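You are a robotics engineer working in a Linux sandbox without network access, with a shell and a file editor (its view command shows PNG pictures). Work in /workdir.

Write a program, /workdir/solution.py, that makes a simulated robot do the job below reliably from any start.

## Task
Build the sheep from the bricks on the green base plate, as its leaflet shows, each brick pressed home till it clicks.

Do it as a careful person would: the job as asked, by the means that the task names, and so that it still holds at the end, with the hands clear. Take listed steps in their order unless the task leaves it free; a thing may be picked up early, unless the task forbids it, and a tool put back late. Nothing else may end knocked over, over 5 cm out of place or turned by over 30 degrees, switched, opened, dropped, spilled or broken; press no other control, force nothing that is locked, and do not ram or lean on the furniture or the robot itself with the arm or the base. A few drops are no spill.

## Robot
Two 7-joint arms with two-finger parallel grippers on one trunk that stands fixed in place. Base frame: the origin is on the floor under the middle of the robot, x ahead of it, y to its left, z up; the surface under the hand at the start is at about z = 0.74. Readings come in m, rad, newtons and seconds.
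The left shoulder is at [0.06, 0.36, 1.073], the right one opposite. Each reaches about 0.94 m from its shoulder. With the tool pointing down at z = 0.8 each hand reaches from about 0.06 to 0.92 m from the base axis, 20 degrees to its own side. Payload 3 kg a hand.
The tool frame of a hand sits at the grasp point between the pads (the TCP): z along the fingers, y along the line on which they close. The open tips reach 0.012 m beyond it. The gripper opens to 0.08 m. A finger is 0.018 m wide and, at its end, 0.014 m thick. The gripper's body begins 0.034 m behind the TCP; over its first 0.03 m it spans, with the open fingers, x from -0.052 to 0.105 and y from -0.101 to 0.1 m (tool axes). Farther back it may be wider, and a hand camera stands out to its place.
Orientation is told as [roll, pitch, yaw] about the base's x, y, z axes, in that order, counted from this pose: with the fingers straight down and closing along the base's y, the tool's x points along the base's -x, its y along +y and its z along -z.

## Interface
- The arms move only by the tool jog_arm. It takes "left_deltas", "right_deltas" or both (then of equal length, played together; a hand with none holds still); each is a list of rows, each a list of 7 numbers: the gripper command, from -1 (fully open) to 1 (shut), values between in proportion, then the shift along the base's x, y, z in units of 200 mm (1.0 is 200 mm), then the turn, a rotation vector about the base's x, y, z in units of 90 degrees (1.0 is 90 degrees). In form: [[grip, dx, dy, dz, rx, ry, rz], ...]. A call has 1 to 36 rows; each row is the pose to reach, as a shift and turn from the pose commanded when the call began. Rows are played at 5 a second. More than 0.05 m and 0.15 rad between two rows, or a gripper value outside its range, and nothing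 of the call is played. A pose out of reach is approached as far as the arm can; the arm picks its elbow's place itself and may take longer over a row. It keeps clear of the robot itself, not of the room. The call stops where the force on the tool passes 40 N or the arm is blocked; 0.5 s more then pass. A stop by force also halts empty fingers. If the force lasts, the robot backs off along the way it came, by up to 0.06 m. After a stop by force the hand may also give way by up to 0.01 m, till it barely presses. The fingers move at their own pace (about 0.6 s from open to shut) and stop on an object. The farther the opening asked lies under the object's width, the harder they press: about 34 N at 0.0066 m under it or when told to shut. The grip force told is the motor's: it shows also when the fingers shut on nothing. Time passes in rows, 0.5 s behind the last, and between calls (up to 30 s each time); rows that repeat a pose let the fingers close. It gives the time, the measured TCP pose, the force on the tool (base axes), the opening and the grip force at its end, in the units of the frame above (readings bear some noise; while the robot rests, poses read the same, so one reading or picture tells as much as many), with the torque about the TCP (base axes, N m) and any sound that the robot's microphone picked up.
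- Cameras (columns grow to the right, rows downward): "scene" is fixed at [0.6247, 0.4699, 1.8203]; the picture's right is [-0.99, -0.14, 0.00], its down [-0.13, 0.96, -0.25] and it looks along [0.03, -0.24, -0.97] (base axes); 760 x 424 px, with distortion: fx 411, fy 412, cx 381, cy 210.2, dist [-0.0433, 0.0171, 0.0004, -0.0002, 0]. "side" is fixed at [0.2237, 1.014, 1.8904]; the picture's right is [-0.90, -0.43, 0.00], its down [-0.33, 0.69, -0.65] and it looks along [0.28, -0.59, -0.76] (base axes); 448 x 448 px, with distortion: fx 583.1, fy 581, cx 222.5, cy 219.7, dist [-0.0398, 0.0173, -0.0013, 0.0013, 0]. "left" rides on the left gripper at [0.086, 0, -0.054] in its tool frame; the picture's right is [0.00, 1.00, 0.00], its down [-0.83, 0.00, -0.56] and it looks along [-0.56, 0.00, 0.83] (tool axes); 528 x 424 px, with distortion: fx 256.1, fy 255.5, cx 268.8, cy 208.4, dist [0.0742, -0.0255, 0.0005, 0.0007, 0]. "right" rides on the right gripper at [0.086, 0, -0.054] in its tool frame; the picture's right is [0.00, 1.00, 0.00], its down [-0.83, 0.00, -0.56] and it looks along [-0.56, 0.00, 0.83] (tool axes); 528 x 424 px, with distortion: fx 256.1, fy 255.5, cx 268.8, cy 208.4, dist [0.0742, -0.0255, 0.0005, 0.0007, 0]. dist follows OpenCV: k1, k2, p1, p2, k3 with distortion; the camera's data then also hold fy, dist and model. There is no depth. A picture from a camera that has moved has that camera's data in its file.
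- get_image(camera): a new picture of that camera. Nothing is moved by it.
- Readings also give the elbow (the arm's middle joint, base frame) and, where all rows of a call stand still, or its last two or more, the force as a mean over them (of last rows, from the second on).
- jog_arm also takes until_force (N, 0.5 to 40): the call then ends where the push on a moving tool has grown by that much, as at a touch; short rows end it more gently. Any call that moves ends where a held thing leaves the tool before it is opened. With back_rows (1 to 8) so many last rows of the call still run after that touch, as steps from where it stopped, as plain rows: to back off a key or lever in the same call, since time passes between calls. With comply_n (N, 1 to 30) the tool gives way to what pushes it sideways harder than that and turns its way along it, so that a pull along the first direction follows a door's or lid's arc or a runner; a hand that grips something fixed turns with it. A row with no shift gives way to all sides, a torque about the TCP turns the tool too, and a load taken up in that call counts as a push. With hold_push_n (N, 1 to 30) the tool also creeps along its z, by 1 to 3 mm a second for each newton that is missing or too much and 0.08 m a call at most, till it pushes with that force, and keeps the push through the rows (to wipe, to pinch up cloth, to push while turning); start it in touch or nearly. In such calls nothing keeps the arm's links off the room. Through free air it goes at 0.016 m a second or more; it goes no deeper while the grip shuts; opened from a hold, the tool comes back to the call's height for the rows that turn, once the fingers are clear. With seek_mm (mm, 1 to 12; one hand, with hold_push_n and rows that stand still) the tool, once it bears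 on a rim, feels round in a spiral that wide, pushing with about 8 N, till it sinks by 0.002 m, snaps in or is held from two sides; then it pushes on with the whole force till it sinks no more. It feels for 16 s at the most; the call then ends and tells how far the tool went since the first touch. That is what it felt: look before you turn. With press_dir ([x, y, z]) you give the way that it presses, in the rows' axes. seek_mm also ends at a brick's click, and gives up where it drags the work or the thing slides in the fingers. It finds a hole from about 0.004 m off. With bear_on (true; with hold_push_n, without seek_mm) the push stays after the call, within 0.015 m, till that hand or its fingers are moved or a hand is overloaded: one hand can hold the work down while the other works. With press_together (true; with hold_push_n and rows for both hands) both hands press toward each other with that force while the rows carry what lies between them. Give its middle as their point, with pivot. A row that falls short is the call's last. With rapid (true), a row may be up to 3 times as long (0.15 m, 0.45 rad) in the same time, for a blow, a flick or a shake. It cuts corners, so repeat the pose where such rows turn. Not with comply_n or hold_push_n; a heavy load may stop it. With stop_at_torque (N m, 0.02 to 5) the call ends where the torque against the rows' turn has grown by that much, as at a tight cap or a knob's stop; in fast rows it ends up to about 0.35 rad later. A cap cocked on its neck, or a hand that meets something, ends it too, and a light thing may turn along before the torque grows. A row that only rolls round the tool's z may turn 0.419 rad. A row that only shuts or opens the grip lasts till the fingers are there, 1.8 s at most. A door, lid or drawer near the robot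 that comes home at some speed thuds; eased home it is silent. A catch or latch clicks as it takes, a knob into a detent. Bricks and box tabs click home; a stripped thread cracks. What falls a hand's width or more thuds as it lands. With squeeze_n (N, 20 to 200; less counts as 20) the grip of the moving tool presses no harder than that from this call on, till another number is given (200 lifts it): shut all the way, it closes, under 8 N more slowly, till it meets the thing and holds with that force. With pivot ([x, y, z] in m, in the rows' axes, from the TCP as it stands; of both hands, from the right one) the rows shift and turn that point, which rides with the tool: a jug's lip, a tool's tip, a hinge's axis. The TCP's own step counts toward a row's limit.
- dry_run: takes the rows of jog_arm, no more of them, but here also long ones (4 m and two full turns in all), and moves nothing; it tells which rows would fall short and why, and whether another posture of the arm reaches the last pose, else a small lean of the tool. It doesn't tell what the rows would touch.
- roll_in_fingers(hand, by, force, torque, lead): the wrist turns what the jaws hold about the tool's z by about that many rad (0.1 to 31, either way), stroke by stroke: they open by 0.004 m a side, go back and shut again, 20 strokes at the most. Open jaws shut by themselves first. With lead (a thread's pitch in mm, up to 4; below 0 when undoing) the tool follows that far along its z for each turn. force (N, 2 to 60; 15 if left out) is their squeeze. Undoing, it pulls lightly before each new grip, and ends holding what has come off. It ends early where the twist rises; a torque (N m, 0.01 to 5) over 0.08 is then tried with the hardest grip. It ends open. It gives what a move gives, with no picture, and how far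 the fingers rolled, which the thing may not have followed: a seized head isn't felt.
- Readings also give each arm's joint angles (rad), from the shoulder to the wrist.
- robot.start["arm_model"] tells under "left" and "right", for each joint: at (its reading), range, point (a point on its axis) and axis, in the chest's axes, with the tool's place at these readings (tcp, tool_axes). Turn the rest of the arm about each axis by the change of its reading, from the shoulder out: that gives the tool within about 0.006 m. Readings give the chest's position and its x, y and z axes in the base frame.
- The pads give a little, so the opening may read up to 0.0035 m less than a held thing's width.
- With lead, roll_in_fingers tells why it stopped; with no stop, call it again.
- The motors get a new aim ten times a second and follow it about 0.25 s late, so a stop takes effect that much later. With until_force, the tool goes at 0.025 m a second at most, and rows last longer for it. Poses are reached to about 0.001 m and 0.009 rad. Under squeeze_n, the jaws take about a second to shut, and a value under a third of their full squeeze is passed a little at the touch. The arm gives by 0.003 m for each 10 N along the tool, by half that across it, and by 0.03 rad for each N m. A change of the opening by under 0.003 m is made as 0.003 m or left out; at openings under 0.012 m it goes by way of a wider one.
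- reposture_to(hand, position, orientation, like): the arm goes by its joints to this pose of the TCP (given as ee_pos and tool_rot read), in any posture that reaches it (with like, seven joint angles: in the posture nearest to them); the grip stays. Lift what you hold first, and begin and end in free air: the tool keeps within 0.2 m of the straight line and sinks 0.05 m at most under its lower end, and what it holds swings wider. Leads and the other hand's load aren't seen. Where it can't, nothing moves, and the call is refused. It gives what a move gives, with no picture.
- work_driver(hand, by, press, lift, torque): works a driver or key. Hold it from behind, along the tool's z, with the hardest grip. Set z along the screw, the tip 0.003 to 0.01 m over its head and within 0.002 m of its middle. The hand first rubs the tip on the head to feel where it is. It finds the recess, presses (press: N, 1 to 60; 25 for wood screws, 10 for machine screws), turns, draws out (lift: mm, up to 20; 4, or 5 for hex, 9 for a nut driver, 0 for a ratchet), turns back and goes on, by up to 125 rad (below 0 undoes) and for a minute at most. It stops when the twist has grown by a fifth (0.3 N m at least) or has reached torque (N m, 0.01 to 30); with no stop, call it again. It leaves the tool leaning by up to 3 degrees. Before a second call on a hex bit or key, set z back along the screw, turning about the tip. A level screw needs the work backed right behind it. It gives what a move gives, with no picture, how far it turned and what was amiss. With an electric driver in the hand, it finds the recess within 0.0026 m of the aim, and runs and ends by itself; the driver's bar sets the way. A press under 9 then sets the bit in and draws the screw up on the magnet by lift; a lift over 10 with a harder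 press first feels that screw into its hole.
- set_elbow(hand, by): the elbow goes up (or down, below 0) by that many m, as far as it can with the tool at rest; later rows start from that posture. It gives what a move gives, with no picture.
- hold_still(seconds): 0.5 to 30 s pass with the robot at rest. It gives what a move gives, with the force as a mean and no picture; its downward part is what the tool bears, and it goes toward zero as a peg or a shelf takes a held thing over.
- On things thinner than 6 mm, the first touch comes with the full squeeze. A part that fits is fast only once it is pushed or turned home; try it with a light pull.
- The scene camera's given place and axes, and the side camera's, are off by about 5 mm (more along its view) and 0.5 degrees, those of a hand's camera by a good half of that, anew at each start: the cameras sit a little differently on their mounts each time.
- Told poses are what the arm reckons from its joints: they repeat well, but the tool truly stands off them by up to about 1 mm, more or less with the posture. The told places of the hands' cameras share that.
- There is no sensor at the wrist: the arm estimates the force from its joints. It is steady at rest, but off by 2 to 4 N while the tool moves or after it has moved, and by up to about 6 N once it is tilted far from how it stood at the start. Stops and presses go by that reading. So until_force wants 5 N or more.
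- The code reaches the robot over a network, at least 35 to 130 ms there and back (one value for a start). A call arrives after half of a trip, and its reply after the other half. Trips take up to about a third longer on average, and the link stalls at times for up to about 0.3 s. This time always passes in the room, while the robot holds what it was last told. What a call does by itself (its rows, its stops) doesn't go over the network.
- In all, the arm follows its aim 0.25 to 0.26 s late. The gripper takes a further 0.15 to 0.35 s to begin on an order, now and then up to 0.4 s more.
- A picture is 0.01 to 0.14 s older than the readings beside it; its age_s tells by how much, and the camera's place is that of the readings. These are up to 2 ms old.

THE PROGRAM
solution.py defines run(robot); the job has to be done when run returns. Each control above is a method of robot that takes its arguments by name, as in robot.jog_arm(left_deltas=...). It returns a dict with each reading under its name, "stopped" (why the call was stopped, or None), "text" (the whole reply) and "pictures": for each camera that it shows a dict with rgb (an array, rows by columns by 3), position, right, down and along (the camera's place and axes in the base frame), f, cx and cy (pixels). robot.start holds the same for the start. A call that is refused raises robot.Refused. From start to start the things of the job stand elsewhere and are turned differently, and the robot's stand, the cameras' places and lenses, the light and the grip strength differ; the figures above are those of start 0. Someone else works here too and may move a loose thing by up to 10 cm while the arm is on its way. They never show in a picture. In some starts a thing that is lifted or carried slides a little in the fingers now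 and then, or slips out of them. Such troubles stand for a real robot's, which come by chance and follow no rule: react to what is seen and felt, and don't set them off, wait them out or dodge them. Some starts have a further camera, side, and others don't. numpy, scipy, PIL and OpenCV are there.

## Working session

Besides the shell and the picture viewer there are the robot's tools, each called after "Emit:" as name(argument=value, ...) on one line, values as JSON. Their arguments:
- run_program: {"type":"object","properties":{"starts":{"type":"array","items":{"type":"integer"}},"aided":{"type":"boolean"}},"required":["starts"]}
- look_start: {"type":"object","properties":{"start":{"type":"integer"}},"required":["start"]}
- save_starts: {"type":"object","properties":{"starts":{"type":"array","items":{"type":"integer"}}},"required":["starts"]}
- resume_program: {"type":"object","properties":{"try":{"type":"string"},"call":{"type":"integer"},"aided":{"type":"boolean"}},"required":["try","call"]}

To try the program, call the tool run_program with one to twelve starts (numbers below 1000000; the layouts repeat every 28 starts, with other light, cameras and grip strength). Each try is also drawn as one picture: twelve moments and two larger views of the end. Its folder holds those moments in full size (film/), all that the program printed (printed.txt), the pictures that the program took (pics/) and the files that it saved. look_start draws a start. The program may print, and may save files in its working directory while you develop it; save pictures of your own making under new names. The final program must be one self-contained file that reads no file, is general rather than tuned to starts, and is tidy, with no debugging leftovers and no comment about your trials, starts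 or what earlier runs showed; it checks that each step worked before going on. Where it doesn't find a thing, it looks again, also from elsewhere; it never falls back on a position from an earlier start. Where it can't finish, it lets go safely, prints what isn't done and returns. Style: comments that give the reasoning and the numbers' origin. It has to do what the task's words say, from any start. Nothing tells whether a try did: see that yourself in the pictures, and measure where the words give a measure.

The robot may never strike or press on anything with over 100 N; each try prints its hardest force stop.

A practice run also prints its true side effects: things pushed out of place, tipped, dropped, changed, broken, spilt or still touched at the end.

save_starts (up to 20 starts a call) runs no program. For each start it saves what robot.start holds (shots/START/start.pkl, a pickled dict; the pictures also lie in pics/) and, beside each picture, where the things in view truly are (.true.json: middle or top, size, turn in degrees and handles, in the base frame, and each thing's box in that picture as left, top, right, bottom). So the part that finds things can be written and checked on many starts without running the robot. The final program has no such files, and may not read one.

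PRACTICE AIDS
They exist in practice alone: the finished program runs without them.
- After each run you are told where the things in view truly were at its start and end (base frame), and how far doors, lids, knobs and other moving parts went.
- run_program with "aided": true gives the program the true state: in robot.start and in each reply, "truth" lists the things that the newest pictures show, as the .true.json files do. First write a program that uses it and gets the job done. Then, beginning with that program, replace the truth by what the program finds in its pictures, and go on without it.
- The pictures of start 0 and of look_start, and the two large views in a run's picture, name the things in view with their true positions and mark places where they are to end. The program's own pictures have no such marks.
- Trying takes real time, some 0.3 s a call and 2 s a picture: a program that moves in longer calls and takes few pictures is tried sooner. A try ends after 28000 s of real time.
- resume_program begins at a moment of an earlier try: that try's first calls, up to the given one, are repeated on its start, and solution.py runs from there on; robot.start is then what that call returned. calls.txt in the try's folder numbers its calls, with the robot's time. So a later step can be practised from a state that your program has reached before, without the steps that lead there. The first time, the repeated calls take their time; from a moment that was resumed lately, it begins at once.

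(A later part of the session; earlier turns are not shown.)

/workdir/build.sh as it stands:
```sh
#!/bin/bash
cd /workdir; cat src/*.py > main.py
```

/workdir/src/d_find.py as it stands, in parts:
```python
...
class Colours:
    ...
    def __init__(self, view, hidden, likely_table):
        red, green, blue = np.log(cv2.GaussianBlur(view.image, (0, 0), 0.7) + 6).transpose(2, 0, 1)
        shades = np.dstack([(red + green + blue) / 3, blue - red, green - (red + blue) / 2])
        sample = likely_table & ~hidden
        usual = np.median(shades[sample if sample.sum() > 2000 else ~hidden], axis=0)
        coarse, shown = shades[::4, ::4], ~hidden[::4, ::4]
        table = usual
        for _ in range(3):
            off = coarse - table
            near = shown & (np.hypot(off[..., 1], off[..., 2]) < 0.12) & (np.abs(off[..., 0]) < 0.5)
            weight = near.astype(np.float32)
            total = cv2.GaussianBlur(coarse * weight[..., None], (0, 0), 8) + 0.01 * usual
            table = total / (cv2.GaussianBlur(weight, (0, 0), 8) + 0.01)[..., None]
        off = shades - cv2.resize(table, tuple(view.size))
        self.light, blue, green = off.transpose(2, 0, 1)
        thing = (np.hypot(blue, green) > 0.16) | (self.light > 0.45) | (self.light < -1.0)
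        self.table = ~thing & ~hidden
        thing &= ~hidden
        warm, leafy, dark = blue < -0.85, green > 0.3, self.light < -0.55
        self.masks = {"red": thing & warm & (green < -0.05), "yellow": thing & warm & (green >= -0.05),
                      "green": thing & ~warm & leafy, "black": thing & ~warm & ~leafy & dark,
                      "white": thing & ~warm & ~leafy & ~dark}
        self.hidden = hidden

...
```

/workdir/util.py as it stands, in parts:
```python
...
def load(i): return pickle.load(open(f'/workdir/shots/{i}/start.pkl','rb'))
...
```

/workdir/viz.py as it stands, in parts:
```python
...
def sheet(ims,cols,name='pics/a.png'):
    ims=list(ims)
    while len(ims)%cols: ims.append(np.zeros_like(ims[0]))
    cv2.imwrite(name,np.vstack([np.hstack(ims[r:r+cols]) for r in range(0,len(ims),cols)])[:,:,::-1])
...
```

```bash
cd /workdir && cat exp2.py util.py viz.py
```

```text
def mm(v): return (np.array(v)*1000).round(2)
def st(h,tag):
    r=h.reply; e=h.tool@inverse(h.aim)
    log(f'{tag:8s}',r['stopped'] and r['stopped'][:30],r.get('heard'),'meas-aim',mm(h.tool[:3,3]-h.aim[:3,3]),mm(rotvec(e)),'F',r['left_contact_force'],'T',r['left_ft_torque'],'o',h.opening)
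def fit6(v,model,pose,spread,blockers=(),reaches=(3,2,1.5,1,1)):
    back=inverse(v.camera)@pose
    x,q=fit_edges([(v,v.edges_of(model,pose,blockers),lambda x:back@frame(x[:3],x[3:]))],spread,reaches)
    return pose@frame(x[:3],x[3:]),q,x
def run(robot):
    global LOG; LOG=open('log.txt','w')
    robot=Spy(robot); L=Hand(robot,'left'); R=Hand(robot,'right')
    R.move(np.array([0.4,-0.45,1.05,0,0]))
    L.mount,q=fit_mount(L.look(),0.08); log('mount',q)
    T=[(kind_of(t['name']),flat(*t['centre'][:2],TABLE,np.radians(t['yaw']))) for t in robot.start['truth']]
    plate=[p for k,p in T if k==BASE][0]
    if abs(wrap(yaw_of(plate)+np.pi/2))>np.pi/2: plate=plate@flat(0,0,0,np.pi)
    L.move(np.array([*plate[:2,3],0.86,0,0.2])); plate,q=fit_on_table(L.look(),built_model(0),plate); log('plate',q)
    for n,step in enumerate(SHEEP[:14]):
        log('=====',n,step.name)
        sh=step.shape
        i=min((i for i,(k,p) in enumerate(T) if k==step.kind),key=lambda i:np.linalg.norm(T[i][1][:2,3]-L.shoulder[:2])); P=T.pop(i)[1]
        high=TABLE+0.07+built_model(n).edges[:,2].max()
        cross=abs(yaw_of(step.seat)-np.pi/2)<0.1
        h=0.0129 if sh.height<0.01 else 0.0195
        best=None
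        for sym in np.arange(0,2*np.pi-0.1,sh.period):
            for g in (0,np.pi):
                G=tool_frame([0.0,(0.003 if n==13 else 0),h,g+cross*np.pi/2,0]); Ps=P@flat(0,0,0,sym)
                c=max(abs(L.twist(pose_of(Ps@G))),abs(L.twist(pose_of(plate@step.seat@G))))
                if best is None or c<best[0]: best=c,Ps,G
        _,P,G=best; w=2*sh.half[0 if cross else 1]
        L.asked_opening=0.08
        L.move(np.r_[L.aimed[:2],high,L.aimed[3:]]); g=pose_of(P@G); L.move(np.r_[g[:2],high,g[3:]]); L.move(g+0.05*UP); pass
        v=L.look(); P,q=fit_on_table(v,sh.model,P); log('hover fit',round(q,2))
        L.asked_opening=min(0.08,w+0.012); g=pose_of(P@G); L.move(g+0.02*UP); L.move(g,stride=0.005); pass
        v=L.look(); P2,q=fit_on_table(v,sh.model,P); log('down fit',round(q,2),mm((inverse(P)@P2)[:3,3]),mm(rotvec(inverse(P)@P2)))
        L.set_opening(0); st(L,'closed'); 
        held=inverse(L.tool)@P2; held[1,3]=0; held[:3,:3]=inverse(G)[:3,:3]
        L.move(g+0.03*UP); v=L.look(); S=[.002,.002,.0005,.02,.02,.02]
        b,q,x=fit6(v,sh.model,v.tool@held,S); log('held',round(q,2),mm(x)); b,q,x=fit6(v,sh.model,v.tool@held,[.005]*3+[.1]*3); log('held free',round(q,2),mm(x))
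        L.move(np.r_[g[:2],high,g[3:]]); s=pose_of(plate@step.seat@inverse(held)); s[4]=0; L.move(np.r_[s[:2],high,s[3:]]); 
        up=0.012 if n in(0,1,2,3,5,8,10,11) else 0.014 if sh.height<0.01 else 0.028
        L.move(s+up*UP); mod=built_model(n)
        def measure(tag):
            nonlocal plate
            v=L.look(); b,q,xb=fit6(v,sh.model,v.tool@held,S); blk=[sh.hull.moved(b)]
            plate,_=fit_on_table(v,mod,plate,0.003,0.02,blk); p6,q6,x=fit6(v,mod,plate,[.002,.002,.001,.006,.006,.02],blk)
            rel=inverse(p6@step.seat)@b; log(f'{tag:7s} rel',mm(rel[:3,3]),mm(rotvec(rel)),'q',round(q,2),round(q6,2),'held',mm(xb[:3]),'plate',mm(plate[:2,3]),mm(x[2]),'F',L.reply['left_contact_force'],L.reply.get('heard') or '')
            return rel,(p6@step.seat)[:3,:3]
        dirn=np.array([(1,0),(-1,0),(0,1),(0,-1)][n%4]); 
        if up>0.013: dirn=np.array([(0,1),(1,0),(0,-1)][n%3])
        log('dir',dirn,'seat x . tool x',round((plate@step.seat)[:3,0]@L.tool[:3,0],1))
        rel,ax=measure('above'); zseat=L.pose[2]-rel[2,3]
        side=np.r_[plate[:3,:3]@[0.001,0,0],0,0]*(up>0.013)
        def align(rel,ax,o):
            g=L.pose+np.r_[ax@np.r_[o-rel[:2,3],0],-yaw_of(rel),0]; g[4]=0; return g
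        g=align(rel,ax,dirn*0.002); L.move(g+side); g[2]=zseat+0.006; L.move(g+side,stride=0.005); L.move(g)
        rad=L.pose[:2]-L.shoulder[:2]; rad/=np.linalg.norm(rad)
        for off in (2.0,1.5,1.0,0.5,0,0,0):
            rel,ax=measure('near'); g=align(rel,ax,dirn*off*1e-3); g[2]=zseat+0.006; L.move(g)
            t=g.copy(); t[2]=zseat+0.0025; L.move(t,stride=0.002); measure(f'touch{off}')
            t[2]=zseat-0.002; t[:2]-=0.2*0.005*rad; L.move(t,stride=0.002); rel,_=measure('push')
            if rel[2,3]<0.0030 or L.reply.get('heard'): break
            L.move(g)
        for k in range(8):
            if L.reply.get('heard') or L.push>33: break
            t[2]-=0.002; t[:2]-=0.2*0.002*rad; L.move(t)
        measure('home'); t=L.pose.copy(); t[4]=0
        t[2]=L.pose[2]+0.0005; L.move(t); measure('eased'); L.set_opening(w+0.006); L.move(t+0.04*UP); v=L.look()
        plate2,q=fit_on_table(v,built_model(n+1),plate,0.003,0.02); log('after',round(q,2),mm((inverse(plate)@plate2)[:3,3]),[ (t['centre'],t['tilt']) for t in robot.truth if kind_of(t['name'])==step.kind]); plate=plate2
import pickle, numpy as np, cv2, json
def load(i): return pickle.load(open(f'/workdir/shots/{i}/start.pkl','rb'))
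def truth(i):
    th={}
    for c in ('scene','left','right','side'):
        try: t=json.load(open(f'/workdir/shots/{i}/pics/000_{c}.true.json'))['things']
        except Exception as e: continue
        for x in t: th[(x['name'],tuple(x['centre']))]=x
    return list(th.values())
def K(p): return np.array([[p['f'],0,p['cx']],[0,p['fy'],p['cy']],[0,0,1.]])
def Rm(p): return np.array([p['right'],p['down'],p['along']],float)
def ray(p,uv):
    n=cv2.undistortPoints(np.array(uv,float).reshape(-1,1,2),K(p),np.array(p['dist'],float)).reshape(-1,2)
    return np.c_[n,np.ones(len(n))]@Rm(p)
def onz(p,uv,z):
    r=ray(p,uv); o=np.array(p['position']); return o+r*((z-o[2])/r[:,2])[:,None]
def proj(p,X):
    c=(np.array(X,float).reshape(-1,3)-p['position'])@Rm(p).T
    return cv2.projectPoints(c,np.zeros(3),np.zeros(3),K(p),np.array(p['dist'],float))[0].reshape(-1,2)
def tri(pa,ua,pb,ub):
    a=ray(pa,ua)[0];b=ray(pb,ub)[0]
    t=np.linalg.lstsq(np.c_[a,-b],np.array(pb['position'])-pa['position'],rcond=None)[0]
    return (pa['position']+a*t[0]+pb['position']+b*t[1])/2
import numpy as np, cv2
import main as M
def overlay(view,items,pad=14,sc=4,size=None):
    P=[view.project(M.apply(p,view.edges_of(m,p)[:,:3])) for m,p in items]
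    a=np.vstack(P); lo=np.maximum(a.min(0).astype(int)-pad,0); hi=np.minimum(a.max(0).astype(int)+pad,view.size)
    im=view.image[lo[1]:hi[1],lo[0]:hi[0]]
    if size: sc=size/max(im.shape[:2])
    im=cv2.resize((255*np.clip(im/255,0,1)**0.65).astype(np.uint8),None,fx=sc,fy=sc,interpolation=cv2.INTER_CUBIC)
    for k,p in enumerate(P):
        for u,v in ((p-lo+0.5)*sc-0.5): cv2.circle(im,(int(u*16),int(v*16)),12,[(255,0,0),(255,255,0),(0,255,255)][k%3],-1,cv2.LINE_AA,4)
    im=im[::-1,::-1]
    if size: o=np.zeros((size+2,size+2,3),np.uint8); o[:im.shape[0],:im.shape[1]]=im; im=o
    return np.ascontiguousarray(im)
def sheet(ims,cols,name='pics/a.png'):
    ims=list(ims)
    while len(ims)%cols: ims.append(np.zeros_like(ims[0]))
    cv2.imwrite(name,np.vstack([np.hstack(ims[r:r+cols]) for r in range(0,len(ims),cols)])[:,:,::-1])
NAMES={'two-by-two brick':'2x2 brick','two-by-three brick':'2x3 brick','two-by-four brick':'2x4 brick','one-by-two brick':'1x2 brick','two-by-two sloped brick':'slope','round brick':'round brick','two-by-two building plate':'2x2 plate','two-by-four building plate':'2x4 plate','two-by-six building plate':'2x6 plate','one-by-four building plate':'1x4 plate','base plate':'10x6 base plate'}
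def kind(n):
    c,r=n.split(' ',1); return (c,NAMES.get(r))
def tool_of(r,h):
    from scipy.spatial.transform import Rotation as Rot
    t=np.eye(4); t[:3,:3]=Rot.from_euler('xyz',r[h+'_tool_rot']).as_matrix()@np.diag([-1.,1,-1]); t[:3,3]=r[h+'_ee_pos']; return t
```

View /workdir/start0/pics/000_scene.png

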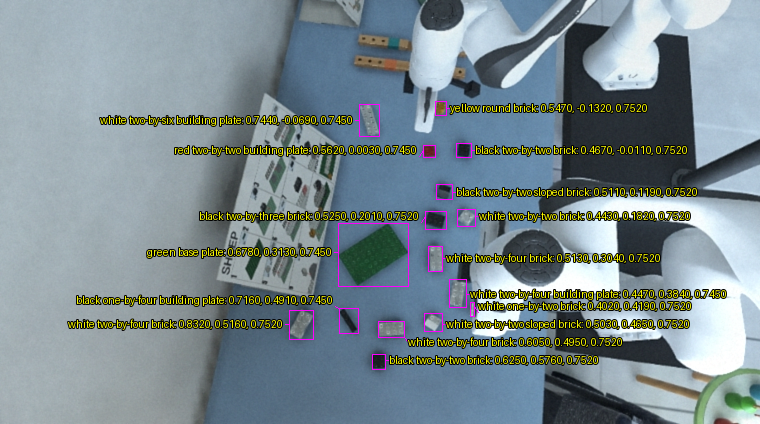

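```bash
cd /workdir && cat t_blk.py && ls runs runs/010_start13 | head -80 && cat runs/010_start13/log.txt | head -60
```

```text
from t_det import *
ims=[]
for i in (0,4,6,18,22,20):
    s=util.load(i); h='left'; T=tool_of(s,h); v=View(s['pictures'][h],T,inverse(T)@told_camera(s['pictures'][h]),0.08); v=View(s['pictures'][h],T,fit_mount(v,0.08)[0],0.08)
    C=Colours(v,silhouette(v,[s.corners for s in v.fingers],4),likely(v)); n=0
    for t in util.truth(i):
        k=kind(t['name']); p=v.project(np.array(t['centre']))
        if k[0]=='black' and v.inside(p,30) and n<3:
            n+=1; u,w=p.astype(int); sl=np.s_[w-24:w+24,u-24:u+24]
            b=Brick(k,flat(*t['centre'][:2],0.74,np.radians(t['yaw'])),0); o=b.outline(v); inn=grown(o,-2); ring=grown(o,4)&~grown(o,2)
            print(i,k[1],'inside',np.percentile(C.light[inn],[10,50,90]).round(2),'ring',np.percentile(C.light[ring],[5,50]).round(2),o.sum(),(~C.table&grown(o,4)).sum())
            a=(255*(v.image[sl].clip(0,255)/200)**0.6).clip(0,255).astype(np.uint8); m=np.dstack([~C.table[sl]*255,o[sl]*255,C.masks['white'][sl]*255]).astype(np.uint8)
            ims.append(cv2.resize(np.hstack([a,m]),None,fx=3.5,fy=3.5,interpolation=cv2.INTER_NEAREST))
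sheet(ims,4)
runs:
003_start19
004_start0
005_start0
006_start0
007_start15
008_start1
008_start18
009_start15
010_start13

runs/010_start13:
calls.txt
film
film.png
log.txt
pics
printed.txt
solution.py
v001.pkl
v002.pkl
v003.pkl
v004.pkl
v005.pkl
v006.pkl
v007.pkl
v008.pkl
v009.pkl
v010.pkl
v011.pkl
v012.pkl
v013.pkl
v014.pkl
v015.pkl
v016.pkl
v017.pkl
v018.pkl
v019.pkl
v020.pkl
v021.pkl
v022.pkl
v023.pkl
v024.pkl
v025.pkl
v026.pkl
v027.pkl
v028.pkl
v029.pkl
v030.pkl
v031.pkl
v032.pkl
v033.pkl
v034.pkl
v035.pkl
v036.pkl
v037.pkl
v038.pkl
v039.pkl
v040.pkl
v041.pkl
v042.pkl
v043.pkl
v044.pkl
v045.pkl
v046.pkl
v047.pkl
v048.pkl
v049.pkl
v050.pkl
v051.pkl
v052.pkl
v053.pkl
v054.pkl
v055.pkl
v056.pkl
v057.pkl
v058.pkl
v059.pkl
v060.pkl
v061.pkl
mount 0.8967894744426207
plate 0.7267388768810662
===== 0 black 2x2 brick
hover fit 0.77
down fit 0.58 [ 0.57 -0.08  0.  ] [ 0.   0.  -4.6]
closed   None None meas-aim [-0.05  0.62  0.1 ] [1.89 0.64 1.22] F [-0.3, -0.1, 0.0] T [0.01, -0.2, 0.11] o 0.031
held 0.74 [-0.72 -0.11  0.72  1.78  4.03 -5.06]
held free 0.75 [-0.83 -0.15  0.8   0.8   5.28 -6.6 ]
dir [1 0] seat x . tool x -1.0
above   rel [-0.31 -0.02 11.53] [-2.17  8.06  2.85] q 0.53 0.67 held [-0.16 -0.02  0.42] plate [614.91 331.58] 0.89 F [0.0, 0.0, -0.2] 
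near    rel [2.33 0.55 6.09] [ 0.1  -3.38  3.29] q 0.48 0.68 held [-0.27  0.03  0.53] plate [614.5  331.51] 0.86 F [0.4, 0.4, 0.0] 
touch2.0 rel [2.32 0.58 3.67] [5.53 4.25 3.94] q 0.49 0.69 held [-0.36  0.08  0.52] plate [614.74 331.38] 1.19 F [-0.2, 0.8, 3.0] 
push    rel [2.3  0.65 3.7 ] [6.15 0.22 3.29] q 0.49 0.68 held [-0.38  0.15  0.52] plate [614.8  332.87] 1.16 F [1.3, 2.0, 12.7] 
near    rel [1.81 0.62 5.85] [1.13 9.19 6.63] q 0.48 0.67 held [-0.35  0.06  0.51] plate [614.55 331.42] 0.89 F [-0.3, 0.1, 0.2] 
touch1.5 rel [2.2  0.7  3.61] [ 4.16 -2.02 -8.06] q 0.49 0.69 held [-0.24  0.14  0.47] plate [614.94 331.2 ] 1.12 F [-1.0, 0.2, 2.8] 
push    rel [2.13 0.62 3.66] [ 2.24  7.12 -4.84] q 0.49 0.68 held [-0.34  0.06  0.51] plate [614.76 331.86] 1.11 F [-0.5, -0.6, 12.4] 
near    rel [1.23 0.93 5.42] [ 2.88  7.06 -3.31] q 0.5 0.68 held [-0.28  0.08  0.48] plate [614.68 331.13] 1.03 F [-0.8, -0.1, -0.5] 
touch1.0 rel [1.4  0.2  2.77] [ 1.89 -2.26 -1.21] q 0.5 0.64 held [-0.07  0.13  0.39] plate [614.67 331.06] 0.89 F [-1.0, 0.9, 1.1] 
push    rel [1.28 0.06 2.38] [0.19 4.23 0.71] q 0.48 0.66 held [-0.21  0.    0.45] plate [614.65 330.86] 0.93 F [-1.5, 0.3, 8.3] 
home    rel [ 1.28  0.06 -0.51] [  1.64 -12.25   1.11] q 0.6 0.67 held [-0.24  0.    0.54] plate [614.63 330.96] 1.0 F [-0.9, 0.4, 11.1] click
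eased   rel [ 1.2   0.02 -0.47] [  0.64 -10.19   1.02] q 0.59 0.65 held [-0.29 -0.03  0.55] plate [614.67 330.7 ] 1.06 F [-0.8, 0.5, 0.1] 
after 0.55 [-0.53  0.74  0.  ] [([0.622, 0.57, 0.752], 0), ([0.582, 0.33, 0.758], 0)]
===== 1 black 2x2 brick
hover fit 0.77
down fit 0.53 [ 0.89 -0.1   0.  ] [ 0.    0.   -2.98]
closed   None None meas-aim [ 0.13 -0.04  0.4 ] [-1.97  2.03 -3.51] F [-1.2, -0.3, 2.0] T [-0.06, -0.15, -0.15] o 0.031
held 0.67 [-0.64 -0.08  0.81  2.6  -1.42  3.18]
held free 0.67 [-0.78 -0.06  0.92  4.74 -0.6   4.43]
dir [-1  0] seat x . tool x -1.0
above   rel [-0.18  0.76 11.67] [  1.14 -11.69   4.46] q 0.57 0.67 held [-0.38 -0.07  0.7 ] plate [614.16 330.36] 1.08 F [0.1, 0.6, -0.4] 
near    rel [-2.    0.3   5.75] [ -0.27 -12.48   4.49] q 0.53 0.66 held [-0.23 -0.08  0.62] plate [614.27 330.43] 1.03 F [0.2, 0.6, 0.6] 
touch2.0 rel [-1.52  0.3   3.4 ] [ -1.96 -16.72   3.32] q 0.48 0.66 held [ 0.05 -0.05  0.49] plate [614.25 330.24] 1.05 F [-0.7, 0.3, 3.6] 
push    rel [-1.67  0.32  3.43] [ -1.49 -18.52   3.14] q 0.48 0.66 held [-0.13 -0.06  0.6 ] plate [614.73 330.21] 1.13 F [-1.9, 0.2, 10.3] 
near    rel [-1.79  0.22  6.02] [ -2.4  -12.5    4.07] q 0.54 0.65 held [-0.31 -0.13  0.67] plate [614.5  330.27] 1.27 F [0.2, 0.1, -0.1] 
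touch1.5 rel [-1.26  0.21  3.41] [ -3.37 -16.22   2.94] q 0.47 0.66 held [ 0.06 -0.07  0.49] plate [613.97 330.15] 1.07 F [-1.5, 1.0, 2.9] 
push    rel [-1.39  0.19  3.43] [ -3.46 -19.37   3.09] q 0.48 0.65 held [-0.08 -0.11  0.56] plate [614.51 330.13] 1.11 F [-2.7, 0.8, 10.8] 
near    rel [-1.51  0.15  5.36] [ -0.64 -13.07   2.33] q 0.5 0.66 held [-0.12 -0.07  0.58] plate [614.47 330.32] 1.08 F [-1.2, 0.9, 0.4] 
touch1.0 rel [-1.13  0.17  3.42] [ -2.17 -15.89   2.69] q 0.49 0.65 held [ 0.05 -0.06  0.49] plate [614.49 330.4 ] 1.07 F [-2.2, 0.7, 3.1] 
push    rel [-1.12  0.19  3.38] [ -0.45 -20.29   3.76] q 0.48 0.65 held [ 0.04 -0.04  0.52] plate [614.94 330.05] 1.11 F [-3.2, 0.6, 10.9] 
near    rel [-1.65 -0.05  5.95] [ -2.74 -11.92   3.07] q 0.53 0.65 held [-0.37 -0.13  0.71] plate [614.82 330.23] 0.96 F [-0.3, 0.1, 0.3] 
touch0.5 rel [-0.39  0.18  3.5 ] [ -2.54 -15.25   3.19] q 0.48 0.65 held [-0.15 -0.09  0.59] plate [615.32 330.05] 1.25 F [-1.7, 0.6, 3.2] 
push    rel [-0.33  0.2   3.43] [ -1.56 -18.42   2.16] q 0.48 0.65 held [-0.14 -0.07  0.58] plate [615.2  329.92] 1.32 F [-3.6, 0.6, 10.8] 
near    rel [-0.81  0.11  5.82] [ -0.68 -12.85   2.3 ] q 0.55 0.66 held [-0.26 -0.08  0.66] plate [615.01 330.31] 1.04 F [-1.2, 0.4, -0.1] 
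touch0  rel [-0.35  0.57  3.52] [ -1.8  -14.04   2.12] q 0.47 0.65 held [-0.18 -0.06  0.62] plate [615.82 329.92] 1.09 F [-1.5, 0.8, 2.9] 
push    rel [-0.28  0.58  3.44] [ -2.26 -18.74   2.22] q 0.5 0.64 held [-0.12 -0.06  0.58] plate [615.98 329.8 ] 1.11 F [-3.3, 0.5, 10.9] 
near    rel [-0.63  0.4   6.4 ] [ -1.41 -12.08   3.16] q 0.54 0.66 held [-0.31 -0.11  0.67] plate [615.54 330.2 ] 1.13 F [-0.6, 1.3, -0.5] 
touch0  rel [0.  0.2 3.6] [ -3.29 -12.77   2.24] q 0.51 0.64 held [-0.37 -0.14  0.7 ] plate [615.86 330.14] 1.2 F [-0.5, 1.3, 1.7] 
push    rel [0.12 0.2  3.52] [ -2.26 -18.13   3.36] q 0.5 0.65 held [-0.29 -0.12  0.66] plate [615.81 330.22] 1.21 F [-2.7, 1.1, 10.4] 
near    rel [-0.07  0.21  5.75] [ -2.3  -11.96   3.06] q 0.54 0.66 held [-0.19 -0.11  0.61] plate [616.02 330.13] 1.26 F [-0.6, 0.8, -0.3] 
touch0  rel [-0.03  0.21  3.58] [ -1.86 -13.8    3.18] q 0.51 0.64 held [-0.32 -0.09  0.68] plate [615.54 330.23] 1.1 F [-1.6, 0.1, 2.3] 
push    rel [0.09 0.2  3.48] [ -1.46 -18.19   3.02] q 0.5 0.64 held [-0.24 -0.09  0.64] plate [616.09 330.16] 1.18 F [-3.1, -0.3, 10.3] 
home    rel [-0.2   0.42  3.35] [  0.77 -19.8    4.22] q 0.46 0.64 held [-0.13 -0.05  0.7 ] plate [616.78 330.24] 1.06 F [-7.6, 1.2, 34.5] 
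eased   rel [-0.3   0.45  3.38] [ -3.91 -10.79   2.89] q 0.5 0.65 held [ 0.09 -0.09  0.58] plate [616.3  330.34] 0.96 F [0.5, -0.4, 0.4] 
after 0.38 [-0.26  0.46  0.  ] [([0.645, 0.328, 0.762], 0), ([0.584, 0.33, 0.758], 0)]
===== 2 white 2x6 plate
hover fit 0.8
down fit 0.49 [ 0.58 -0.19  0.  ] [0.  0.  2.1]
closed   None None meas-aim [-0.35  0.42  0.1 ] [-1.26 -1.84  0.06] F [-0.5, 0.2, -0.9] T [-0.09, -0.11, 0.07] o 0.0307
held 0.71 [-0.4  -0.22  0.58 -2.51  1.81 -1.04]
held free 0.71 [-0.42 -0.22  0.6  -3.11  2.06 -1.03]
```

```bash
cd /workdir && python - <<'E'
import re
s=open('src/d_find.py').read()
s=s.replace("(self.light < -1.0)","(self.light < -0.68)")
open('src/d_find.py','w').write(s)
E
./build.sh && python t_det.py 2>&1 | tail -70
```

```text
008_start1 ok 9 of 13 0.9s
   ('white', 'slope') q0.39 s1.45 dist 0.51 at [0.87 0.45] true ('white', '2x4 brick') d 0.176 dyaw 60
008_start1 ok 13 of 15 1.1s
008_start1 ok 10 of 17 1.9s
   ('red', '2x2 plate') q0.37 s1.51 dist 0.47 at [ 0.64 -0.21] true ('white', '2x4 brick') d 0.277 dyaw -0
   ('white', '2x6 plate') q0.33 s1.36 dist 0.50 at [0.87 0.14] true ('black', 'slope') d 0.125 dyaw 33
008_start18 ok 9 of 11 0.9s
008_start18 ok 12 of 12 1.1s
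008_start18 ok 10 of 27 2.6s
   ('red', '2x2 plate') q0.31 s1.44 dist 0.46 at [ 0.6  -0.21] true ('white', '2x2 brick') d 0.101 dyaw -7
   ('white', '2x6 plate') q0.42 s1.41 dist 0.51 at [ 0.53 -0.29] true ('white', '2x2 brick') d 0.203 dyaw -7
   ('white', '2x4 brick') q0.36 s1.04 dist 0.47 at [ 0.53 -0.21] true ('white', '2x2 brick') d 0.144 dyaw -7
   ('white', '2x6 plate') q0.42 s1.34 dist 0.51 at [ 0.66 -0.28] true ('white', '2x2 brick') d 0.171 dyaw -7
   ('white', '2x4 plate') q0.32 s1.04 dist 0.46 at [ 0.64 -0.21] true ('white', '2x2 brick') d 0.096 dyaw -7
   ('white', '1x2 brick') q0.31 s0.98 dist 0.46 at [ 0.65 -0.2 ] true ('white', '2x2 brick') d 0.087 dyaw -7
   ('white', 'slope') q0.36 s1.48 dist 0.47 at [ 0.56 -0.21] true ('white', '2x2 brick') d 0.125 dyaw 83
0 ok 14 of 15 1.1s
2 ok 12 of 13 0.9s
   ('black', 'slope') q0.51 s1.51 dist 0.48 at [0.63 0.33] true ('black', '2x2 brick') d 0.002 dyaw 89
4 ok 11 of 12 1.2s
   ('white', '1x2 brick') q0.62 s1.58 dist 0.43 at [0.8  0.39] true ('white', 'slope') d 0.012 dyaw 89
6 ok 13 of 17 1.1s
   ('black', 'slope') q0.50 s1.60 dist 0.59 at [0.69 0.22] true ('black', '2x2 brick') d 0.003 dyaw 92
   ('black', 'slope') q0.51 s1.59 dist 0.59 at [0.76 0.32] true ('black', '2x2 brick') d 0.003 dyaw 88
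8 ok 9 of 13 0.8s
   ('black', 'slope') q0.51 s1.45 dist 0.66 at [0.77 0.45] true ('black', '2x2 brick') d 0.003 dyaw 91
10 ok 15 of 16 1.1s
   ('white', '1x2 brick') q0.70 s1.63 dist 0.48 at [0.5  0.76] true ('white', 'slope') d 0.008 dyaw -88
12 ok 13 of 13 0.9s
14 ok 11 of 11 0.7s
16 ok 12 of 12 0.9s
   missed black two-by-two brick 0.60
18 ok 13 of 14 1.0s
20 ok 10 of 12 0.9s
22 ok 12 of 14 1.1s
   ('black', 'slope') q0.52 s1.60 dist 0.52 at [0.66 0.28] true ('black', '2x2 brick') d 0.001 dyaw -89
   ('black', 'slope') q0.47 s1.51 dist 0.57 at [0.73 0.35] true ('black', '2x2 brick') d 0.001 dyaw 176
   missed green base plate 0.63
24 ok 9 of 9 0.6s
   missed green base plate 0.47
26 ok 11 of 14 1.1s
   ('yellow', 'round brick') q0.35 s1.43 dist 0.68 at [0.95 0.36] true ('white', '2x4 brick') d 0.152 dyaw 38
   missed white two-by-four brick 0.55
[[4.3330e-01 1.4461e+00 2.0000e-04 3.3110e-01]
 [5.3340e-01 1.6250e+00 7.0000e-04 3.9140e-01]
 [6.5550e-01 1.7912e+00 1.7000e-03 4.8330e-01]
 [7.6000e-01 1.9143e+00 3.8000e-03 6.0600e-01]
 [8.0660e-01 1.9795e+00 5.8000e-03 7.1580e-01]]
```

```bash
cd /workdir && python - <<'E'
import util,cv2,numpy as np
from viz import sheet
ims=[util.load(i)['pictures']['scene']['rgb'] for i in (1,3,7,11,14,19,22,25)]
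for im,i in zip(ims,(1,3,7,11,14,19,22,25)):
    pass
ims=[cv2.putText(np.ascontiguousarray(im),str(i),(5,25),0,0.9,(255,0,0),2) for im,i in zip(ims,(1,3,7,11,14,19,22,25))]
sheet(ims,2)
E
```

```text
(no output)
```

View /workdir/pics/a.png

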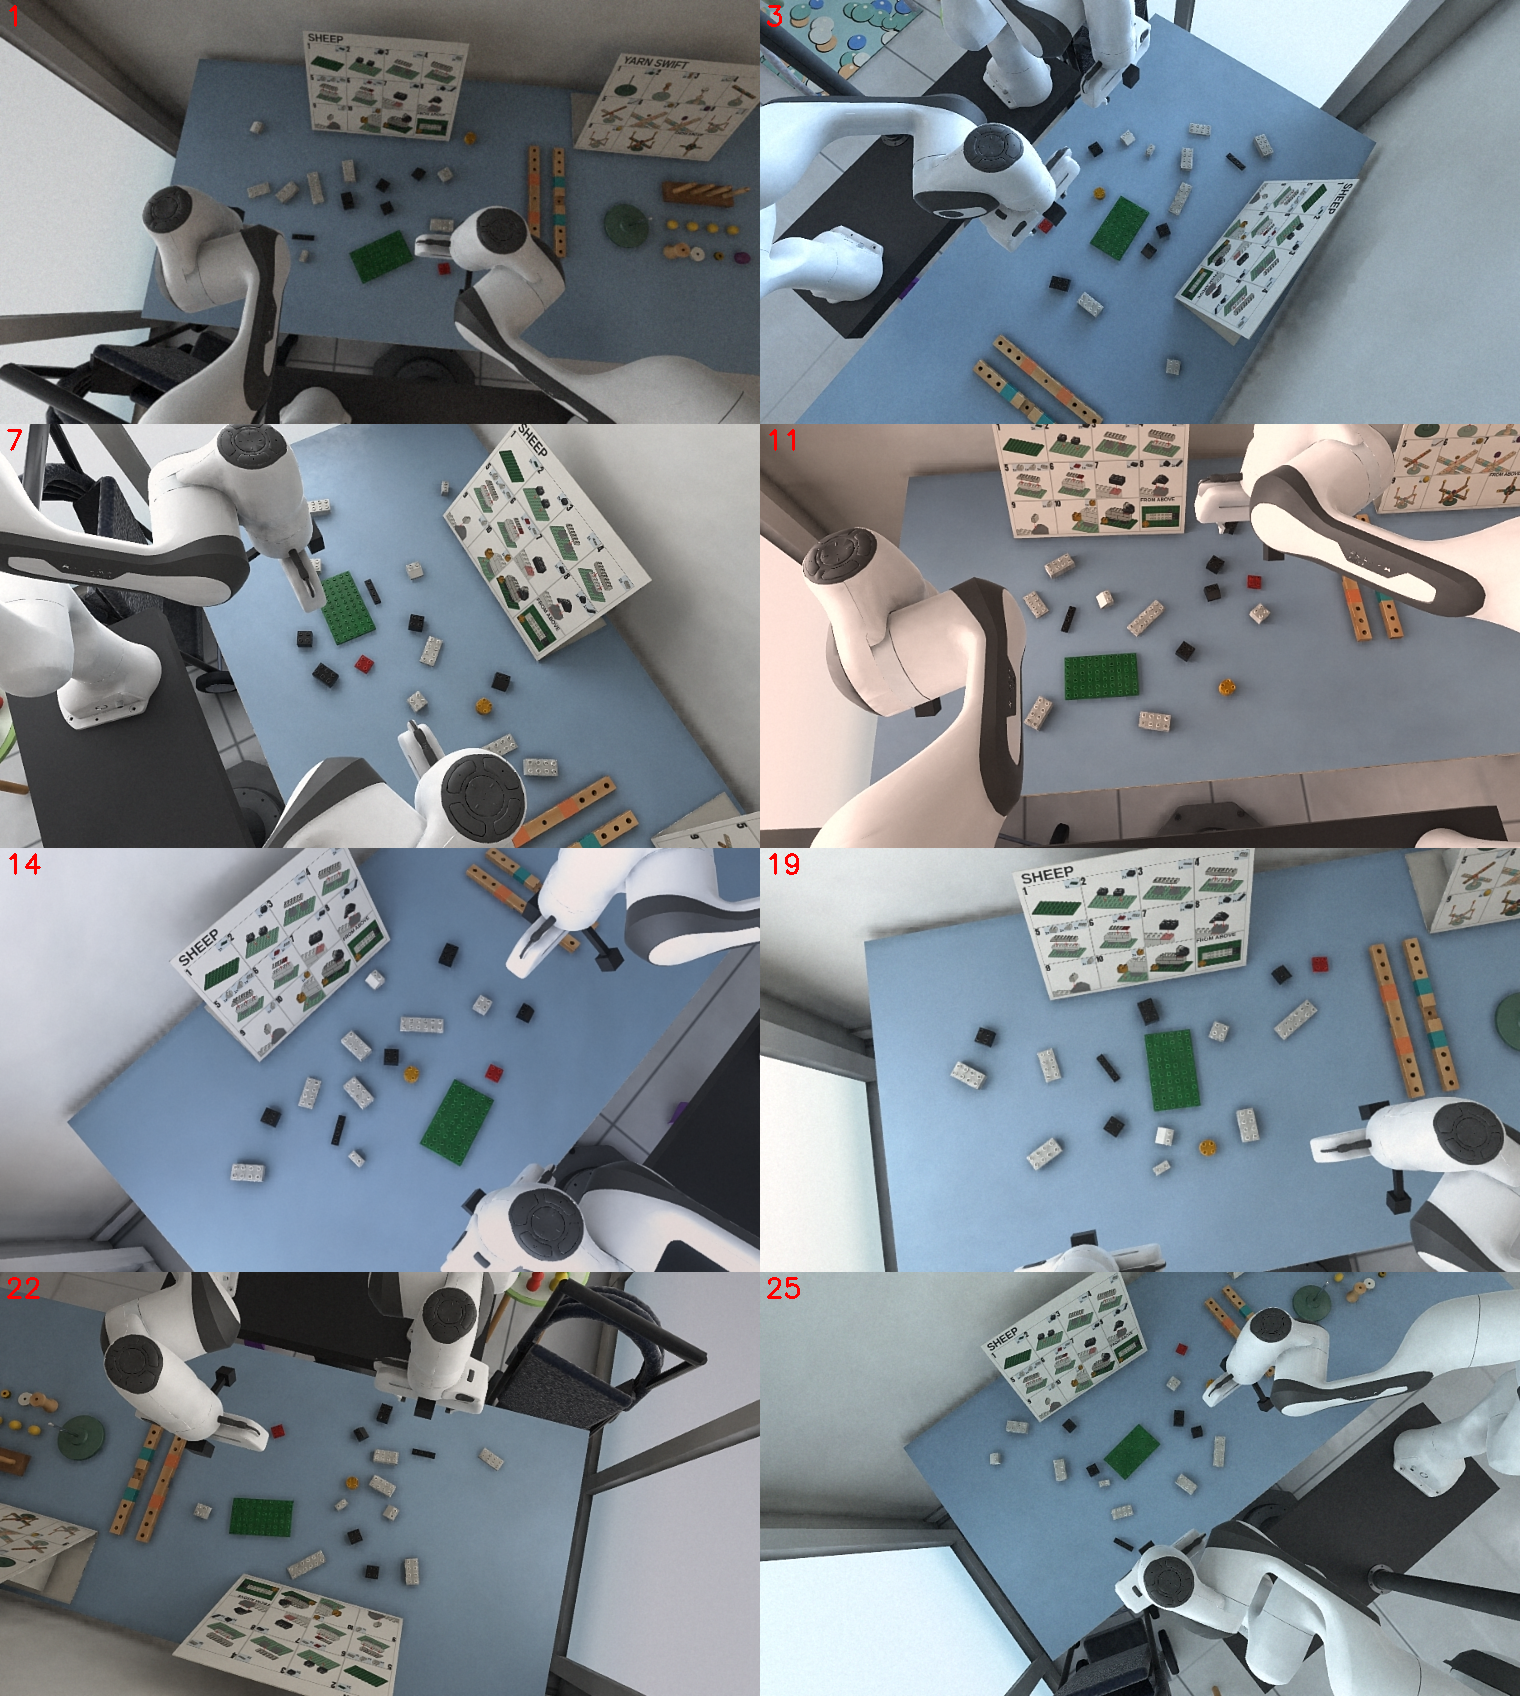

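```bash
cd /workdir && grep -E "=====|^home|^held free|^dir" runs/010_start13/log.txt | cut -c1-170; echo; grep -E "=====|^home|^held|^eased" runs/009_start15/log.txt | cut -c1-170 | head -60; cat t_bias.py
```

```text
===== 0 black 2x2 brick
held free 0.75 [-0.83 -0.15  0.8   0.8   5.28 -6.6 ]
dir [1 0] seat x . tool x -1.0
home    rel [ 1.28  0.06 -0.51] [  1.64 -12.25   1.11] q 0.6 0.67 held [-0.24  0.    0.54] plate [614.63 330.96] 1.0 F [-0.9, 0.4, 11.1] click
===== 1 black 2x2 brick
held free 0.67 [-0.78 -0.06  0.92  4.74 -0.6   4.43]
dir [-1  0] seat x . tool x -1.0
home    rel [-0.2   0.42  3.35] [  0.77 -19.8    4.22] q 0.46 0.64 held [-0.13 -0.05  0.7 ] plate [616.78 330.24] 1.06 F [-7.6, 1.2, 34.5] 
===== 2 white 2x6 plate
held free 0.71 [-0.42 -0.22  0.6  -3.11  2.06 -1.03]
dir [0 1] seat x . tool x -1.0
home    rel [0.44 0.06 2.92] [  4.23 -63.44   1.5 ] q 0.73 0.69 held [-0.48  0.01  1.11] plate [620.83 329.79] 0.79 F [-6.5, 2.2, 36.3] 
===== 3 white 2x4 brick
held free 0.74 [-1.24  0.08  0.67  9.73 -1.86  2.58]
dir [ 0 -1] seat x . tool x -1.0
home    rel [-0.06 -0.05  1.01] [  3.65 -56.17  -1.72] q 0.7 0.7 held [-0.7  -0.03  0.99] plate [625.21 331.96] 0.88 F [-6.0, 1.5, 27.4] click
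===== 4 white 2x4 brick
held free 0.71 [-1.42 -0.08  0.92  1.77  4.44 -0.04]
dir [1 0] seat x . tool x -1.0
home    rel [3.43 0.1  5.51] [ -4.76 -13.83  -1.44] q 0.29 0.61 held [ 1.56 -0.13 -1.42] plate [604.77 334.  ] 0.79 F [-3.0, 1.4, 25.8] pop
===== 5 white slope
held free 0.52 [  2.08  -0.07   1.34 -14.61   2.91  18.21]
dir [-1  0] seat x . tool x 1.0
home    rel [-2.21 -0.57  4.29] [-1.6  -9.17  7.76] q 0.54 0.6 held [1.93 0.   1.07] plate [605.08 334.95] 0.87 F [-3.9, 0.5, 14.8] click
===== 6 white 2x4 brick
held free 0.74 [-1.    0.02  1.27  4.07  0.41  0.76]
dir [0 1] seat x . tool x -1.0
home    rel [1.  2.  6.4] [  0.3  -33.02   1.22] q 0.53 0.59 held [-0.64 -0.06  1.4 ] plate [605.1  334.88] 0.8 F [-3.5, 0.7, 16.2] click
===== 7 white 2x2 brick
held free 0.76 [-1.52 -0.15  1.04 -1.96 14.07 -4.47]
dir [1 0] seat x . tool x -1.0
home    rel [ 2.08 -0.07 -0.31] [9.75 2.58 4.26] q 0.39 0.41 held [-0.3  -0.03  0.6 ] plate [600.65 335.52] 0.41 F [-1.7, 1.1, 26.1] click
===== 8 white 2x4 plate
held free 0.66 [-0.84  0.01  0.97  6.55 -0.36 -2.46]
dir [1 0] seat x . tool x -1.0
home    rel [2.46 0.56 8.48] [0.66 2.11 2.07] q 0.62 0.63 held [-0.83 -0.03  0.88] plate [600.69 336.04] 0.61 F [-7.0, 0.5, 22.8] click
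===== 9 red 2x2 plate
held free 0.76 [-0.58 -0.15  0.6   0.61  1.05 -3.01]
dir [0 1] seat x . tool x -1.0
home    rel [ 1.77 -0.18 -0.46] [ 1.65 -0.77 -3.7 ] q 0.42 0.37 held [-0.62 -0.07  0.17] plate [590.83 335.72] 0.55 F [3.0, 1.4, 10.5] click
===== 10 black 2x3 brick
held free 0.68 [-0.47 -0.15  0.48  1.56 -5.41  2.69]
dir [0 1] seat x . tool x -1.0
home    rel [1.6  0.26 0.11] [-8.11  0.36 -1.47] q 0.61 0.42 held [-0.36 -0.11  0.4 ] plate [590.45 336.26] 0.55 F [0.3, 0.3, 8.7] click
===== 11 black 1x4 plate
held free 0.72 [  0.44   0.36  -0.01   9.92 -10.65   8.  ]
dir [ 0 -1] seat x . tool x -0.0
home    rel [ 0.1  -1.67 -0.39] [ 4.72 -0.33 -2.33] q 0.6 0.44 held [-0.04  0.59  0.13] plate [591.43 336.71] 0.75 F [-0.4, -0.6, 6.9] click
===== 12 black slope
held free 0.75 [-1.04 -0.1   1.15  2.82  6.34  2.33]
dir [0 1] seat x . tool x -1.0
home    rel [ 0.95 -0.03 -0.36] [ -2.16 -13.45   0.81] q 0.44 0.44 held [-0.86 -0.11  0.75] plate [589.78 336.97] 1.25 F [2.3, -1.3, 10.9] click
===== 13 white 1x2 brick
held free 0.38 [  0.74  -0.12   0.59  50.18 -18.83  -0.07]
dir [1 0] seat x . tool x 0.0
home    rel [  3.69   6.52 -18.82] [ -0.08 -20.53  14.03] q 0.24 0.5 held [ 0.91 -0.18  0.02] plate [589.8  336.83] 0.49 F [-0.4, 0.4, 0.9] 

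===== 0 black 2x2 brick
held 0.85 [ 0.18 -0.05 -0.08 -0.69  0.52 -3.85]
held free 0.85 [ 0.19 -0.08 -0.09 -1.71  0.58 -5.33]
held 0.68 [ 0.31 -0.09 -0.14 -0.44 -0.99 -4.65]
held 0.69 [ 0.33 -0.07 -0.17  1.13 -0.4  -3.52]
===== 1 black 2x2 brick
held 0.74 [ 0.07  0.   -0.14  2.89 11.26  0.01]
held free 0.74 [ 0.07  0.02 -0.16  3.63 12.22  0.61]
held 0.68 [ 0.24 -0.09 -0.15 -0.34 -6.15 -2.57]
held 0.67 [ 0.3  -0.08 -0.18  0.1  -6.18 -3.43]
===== 2 white 2x6 plate
held 0.73 [ 0.25 -0.08 -0.17 -2.28 -2.34  2.53]
held free 0.73 [ 0.26 -0.09 -0.18 -2.44 -2.46  2.49]
held 0.81 [ 0.01 -0.05 -0.05 -0.81 -2.83  2.81]
held 0.81 [ 0.01 -0.05 -0.05 -0.   -2.79  2.92]
===== 3 white 2x4 brick
held 0.74 [ 0.14  0.01  0.03  1.74 -1.11  4.48]
held free 0.74 [ 0.14  0.02  0.03  2.18 -1.13  4.72]
held 0.76 [ 0.12 -0.09  0.06 -2.21 -1.65  0.55]
held 0.77 [ 0.11 -0.09  0.06 -1.91 -1.28  0.26]
===== 4 white 2x4 brick
held 0.74 [ 0.28 -0.04 -0.06  0.45 -1.37 -3.76]
held free 0.74 [ 0.28 -0.04 -0.06  0.56 -1.18 -3.83]
held 0.76 [ 0.25 -0.06 -0.03  1.09 -1.8  -1.29]
held 0.72 [ 0.37 -0.06 -0.07  0.58  0.92 -1.  ]
===== 5 white slope
held 0.83 [-0.12 -0.15 -0.12 -7.64  6.95  2.72]
held free 0.83 [-0.08 -0.19 -0.21 -9.56  9.48  1.27]
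held 0.82 [-0.08 -0.21 -0.05 -8.81  1.25 -1.52]
held 0.83 [-0.1  -0.16 -0.04 -8.18  1.37  0.54]
===== 6 white 2x4 brick
held 0.74 [ 0.16  0.07 -0.03  2.25 -1.4   0.53]
held free 0.74 [ 0.16  0.08 -0.03  2.42 -1.43  0.54]
held 0.76 [ 0.06 -0.11 -0.04 -2.07  1.33 -0.84]
held 0.76 [ 0.08 -0.11 -0.04 -2.43  1.15 -0.79]
===== 7 white 2x2 brick
held 0.82 [ 0.07  0.01 -0.13  2.26  6.36  1.98]
held free 0.83 [ 0.09  0.04 -0.16  3.27  6.93  2.97]
held 0.83 [ 0.09 -0.1  -0.12 -0.32  6.09 -2.37]
held 0.82 [ 0.11 -0.12 -0.13 -1.42  5.84 -2.88]
===== 8 white 2x4 plate
held 0.74 [-0.11  0.07  0.05  2.68 -8.45  2.02]
held free 0.74 [-0.11  0.08  0.06  3.08 -8.69  2.12]
held 0.74 [-0.03 -0.05 -0.    2.75 -1.31  1.68]
held 0.73 [-0.   -0.05 -0.02  3.38 -2.29  2.05]
===== 9 red 2x2 plate
held 0.82 [ 0.4  -0.06 -0.32 -1.26  5.25 -1.77]
held free 0.83 [ 0.55 -0.08 -0.43 -2.68  4.22 -2.89]
held 0.78 [ 0.16 -0.12 -0.15 -0.98  6.53 -1.81]
held 0.79 [ 0.16 -0.11 -0.15 -2.17  6.67 -1.68]
===== 10 black 2x3 brick
held 0.7 [ 0.07 -0.03  0.02 -0.2   0.52 -1.14]
held free 0.7 [ 0.07 -0.03  0.02 -0.31  0.37 -1.17]
held 0.22 [ -0.27   0.09  -0.24  -1.75 -22.33  -1.19]
held 0.22 [ -1.    -0.22  -0.14   0.12 -18.55   3.66]
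===== 11 black 1x4 plate
held 0.67 [ 0.12 -0.51 -0.45 17.56 -4.   -0.06]
held free 0.68 [ 0.16 -0.83 -0.72 18.35 -5.88  2.3 ]
held 0.74 [-0.14 -0.4  -0.38 20.82 -3.32 -1.67]
held 0.76 [-0.14 -0.41 -0.39 20.39 -3.23 -1.85]
import pickle,numpy as np,main as M,re
from main import *
np.set_printoptions(suppress=True,linewidth=160)
def mm(v): return (np.array(v)*1000).round(2)
def load(run,i):
    d=pickle.load(open(f'runs/{run}/v{i:03d}.pkl','rb')); return View(d['pic'],d['tool'],d['mount'],d['opening']),d
def fit6(v,model,pose,spread,blockers=(),reaches=(3,2,1.5,1,1),sel=None):
    back=inverse(v.camera)@pose; e=v.edges_of(model,pose,blockers)
    if sel is not None: e=e[e[:,6]==sel]
    x,q=fit_edges([(v,e,lambda x:back@frame(x[:3],x[3:]))],spread,reaches)
    return pose@frame(x[:3],x[3:]),q,x
def resid(v,model,pose,blk=()):
    e=v.edges_of(model,pose,blk); at,n=v.across(e,inverse(v.camera)@pose); off,s=edge_offsets(v,at,n,e[:,6],1.5)
    h=e[:,6]==1; return np.average(off[h],weights=s[h]).round(2)
if __name__=='__main__':
  sh=SHAPES['2x2 brick']
  for i in (4,5,6,14,16,17):
    v,d=load('010_start13',i); b=v.tool@inverse(tool_frame([0,0,0.0195,0,0]))
    for name,sp,sel in (('free',[.005]*3+[.02]*3,None),('holes',[.005]*3+[.002]*3,1),('outline',[.005]*3+[.002]*3,0)):
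        p,q,x=fit6(v,sh.model,b,sp,sel=sel); print(i,name,round(q,2),mm(x),resid(v,sh.model,p))
  for i in (2,6,14,16):
    v,d=load('010_start13',i); P=flat(0.6146,0.331,0.74,np.radians(-2)); blk=[sh.hull.moved(v.tool@inverse(tool_frame([0,0,0.0195,0,0])))]
    P,q=fit_on_table(v,built_model(0),P,blockers=blk)
    for name,sp,sel in (('free',[.005]*3+[.02]*3,None),('holes',[.005]*3+[.02]*3,1),('outline',[.005]*3+[.02]*3,0)):
        p,q,x=fit6(v,built_model(0),P,sp,blk,sel=sel); print(i,name,round(q,2),mm(p[:3,3]),mm(x[3:]),resid(v,built_model(0),p,blk))
```

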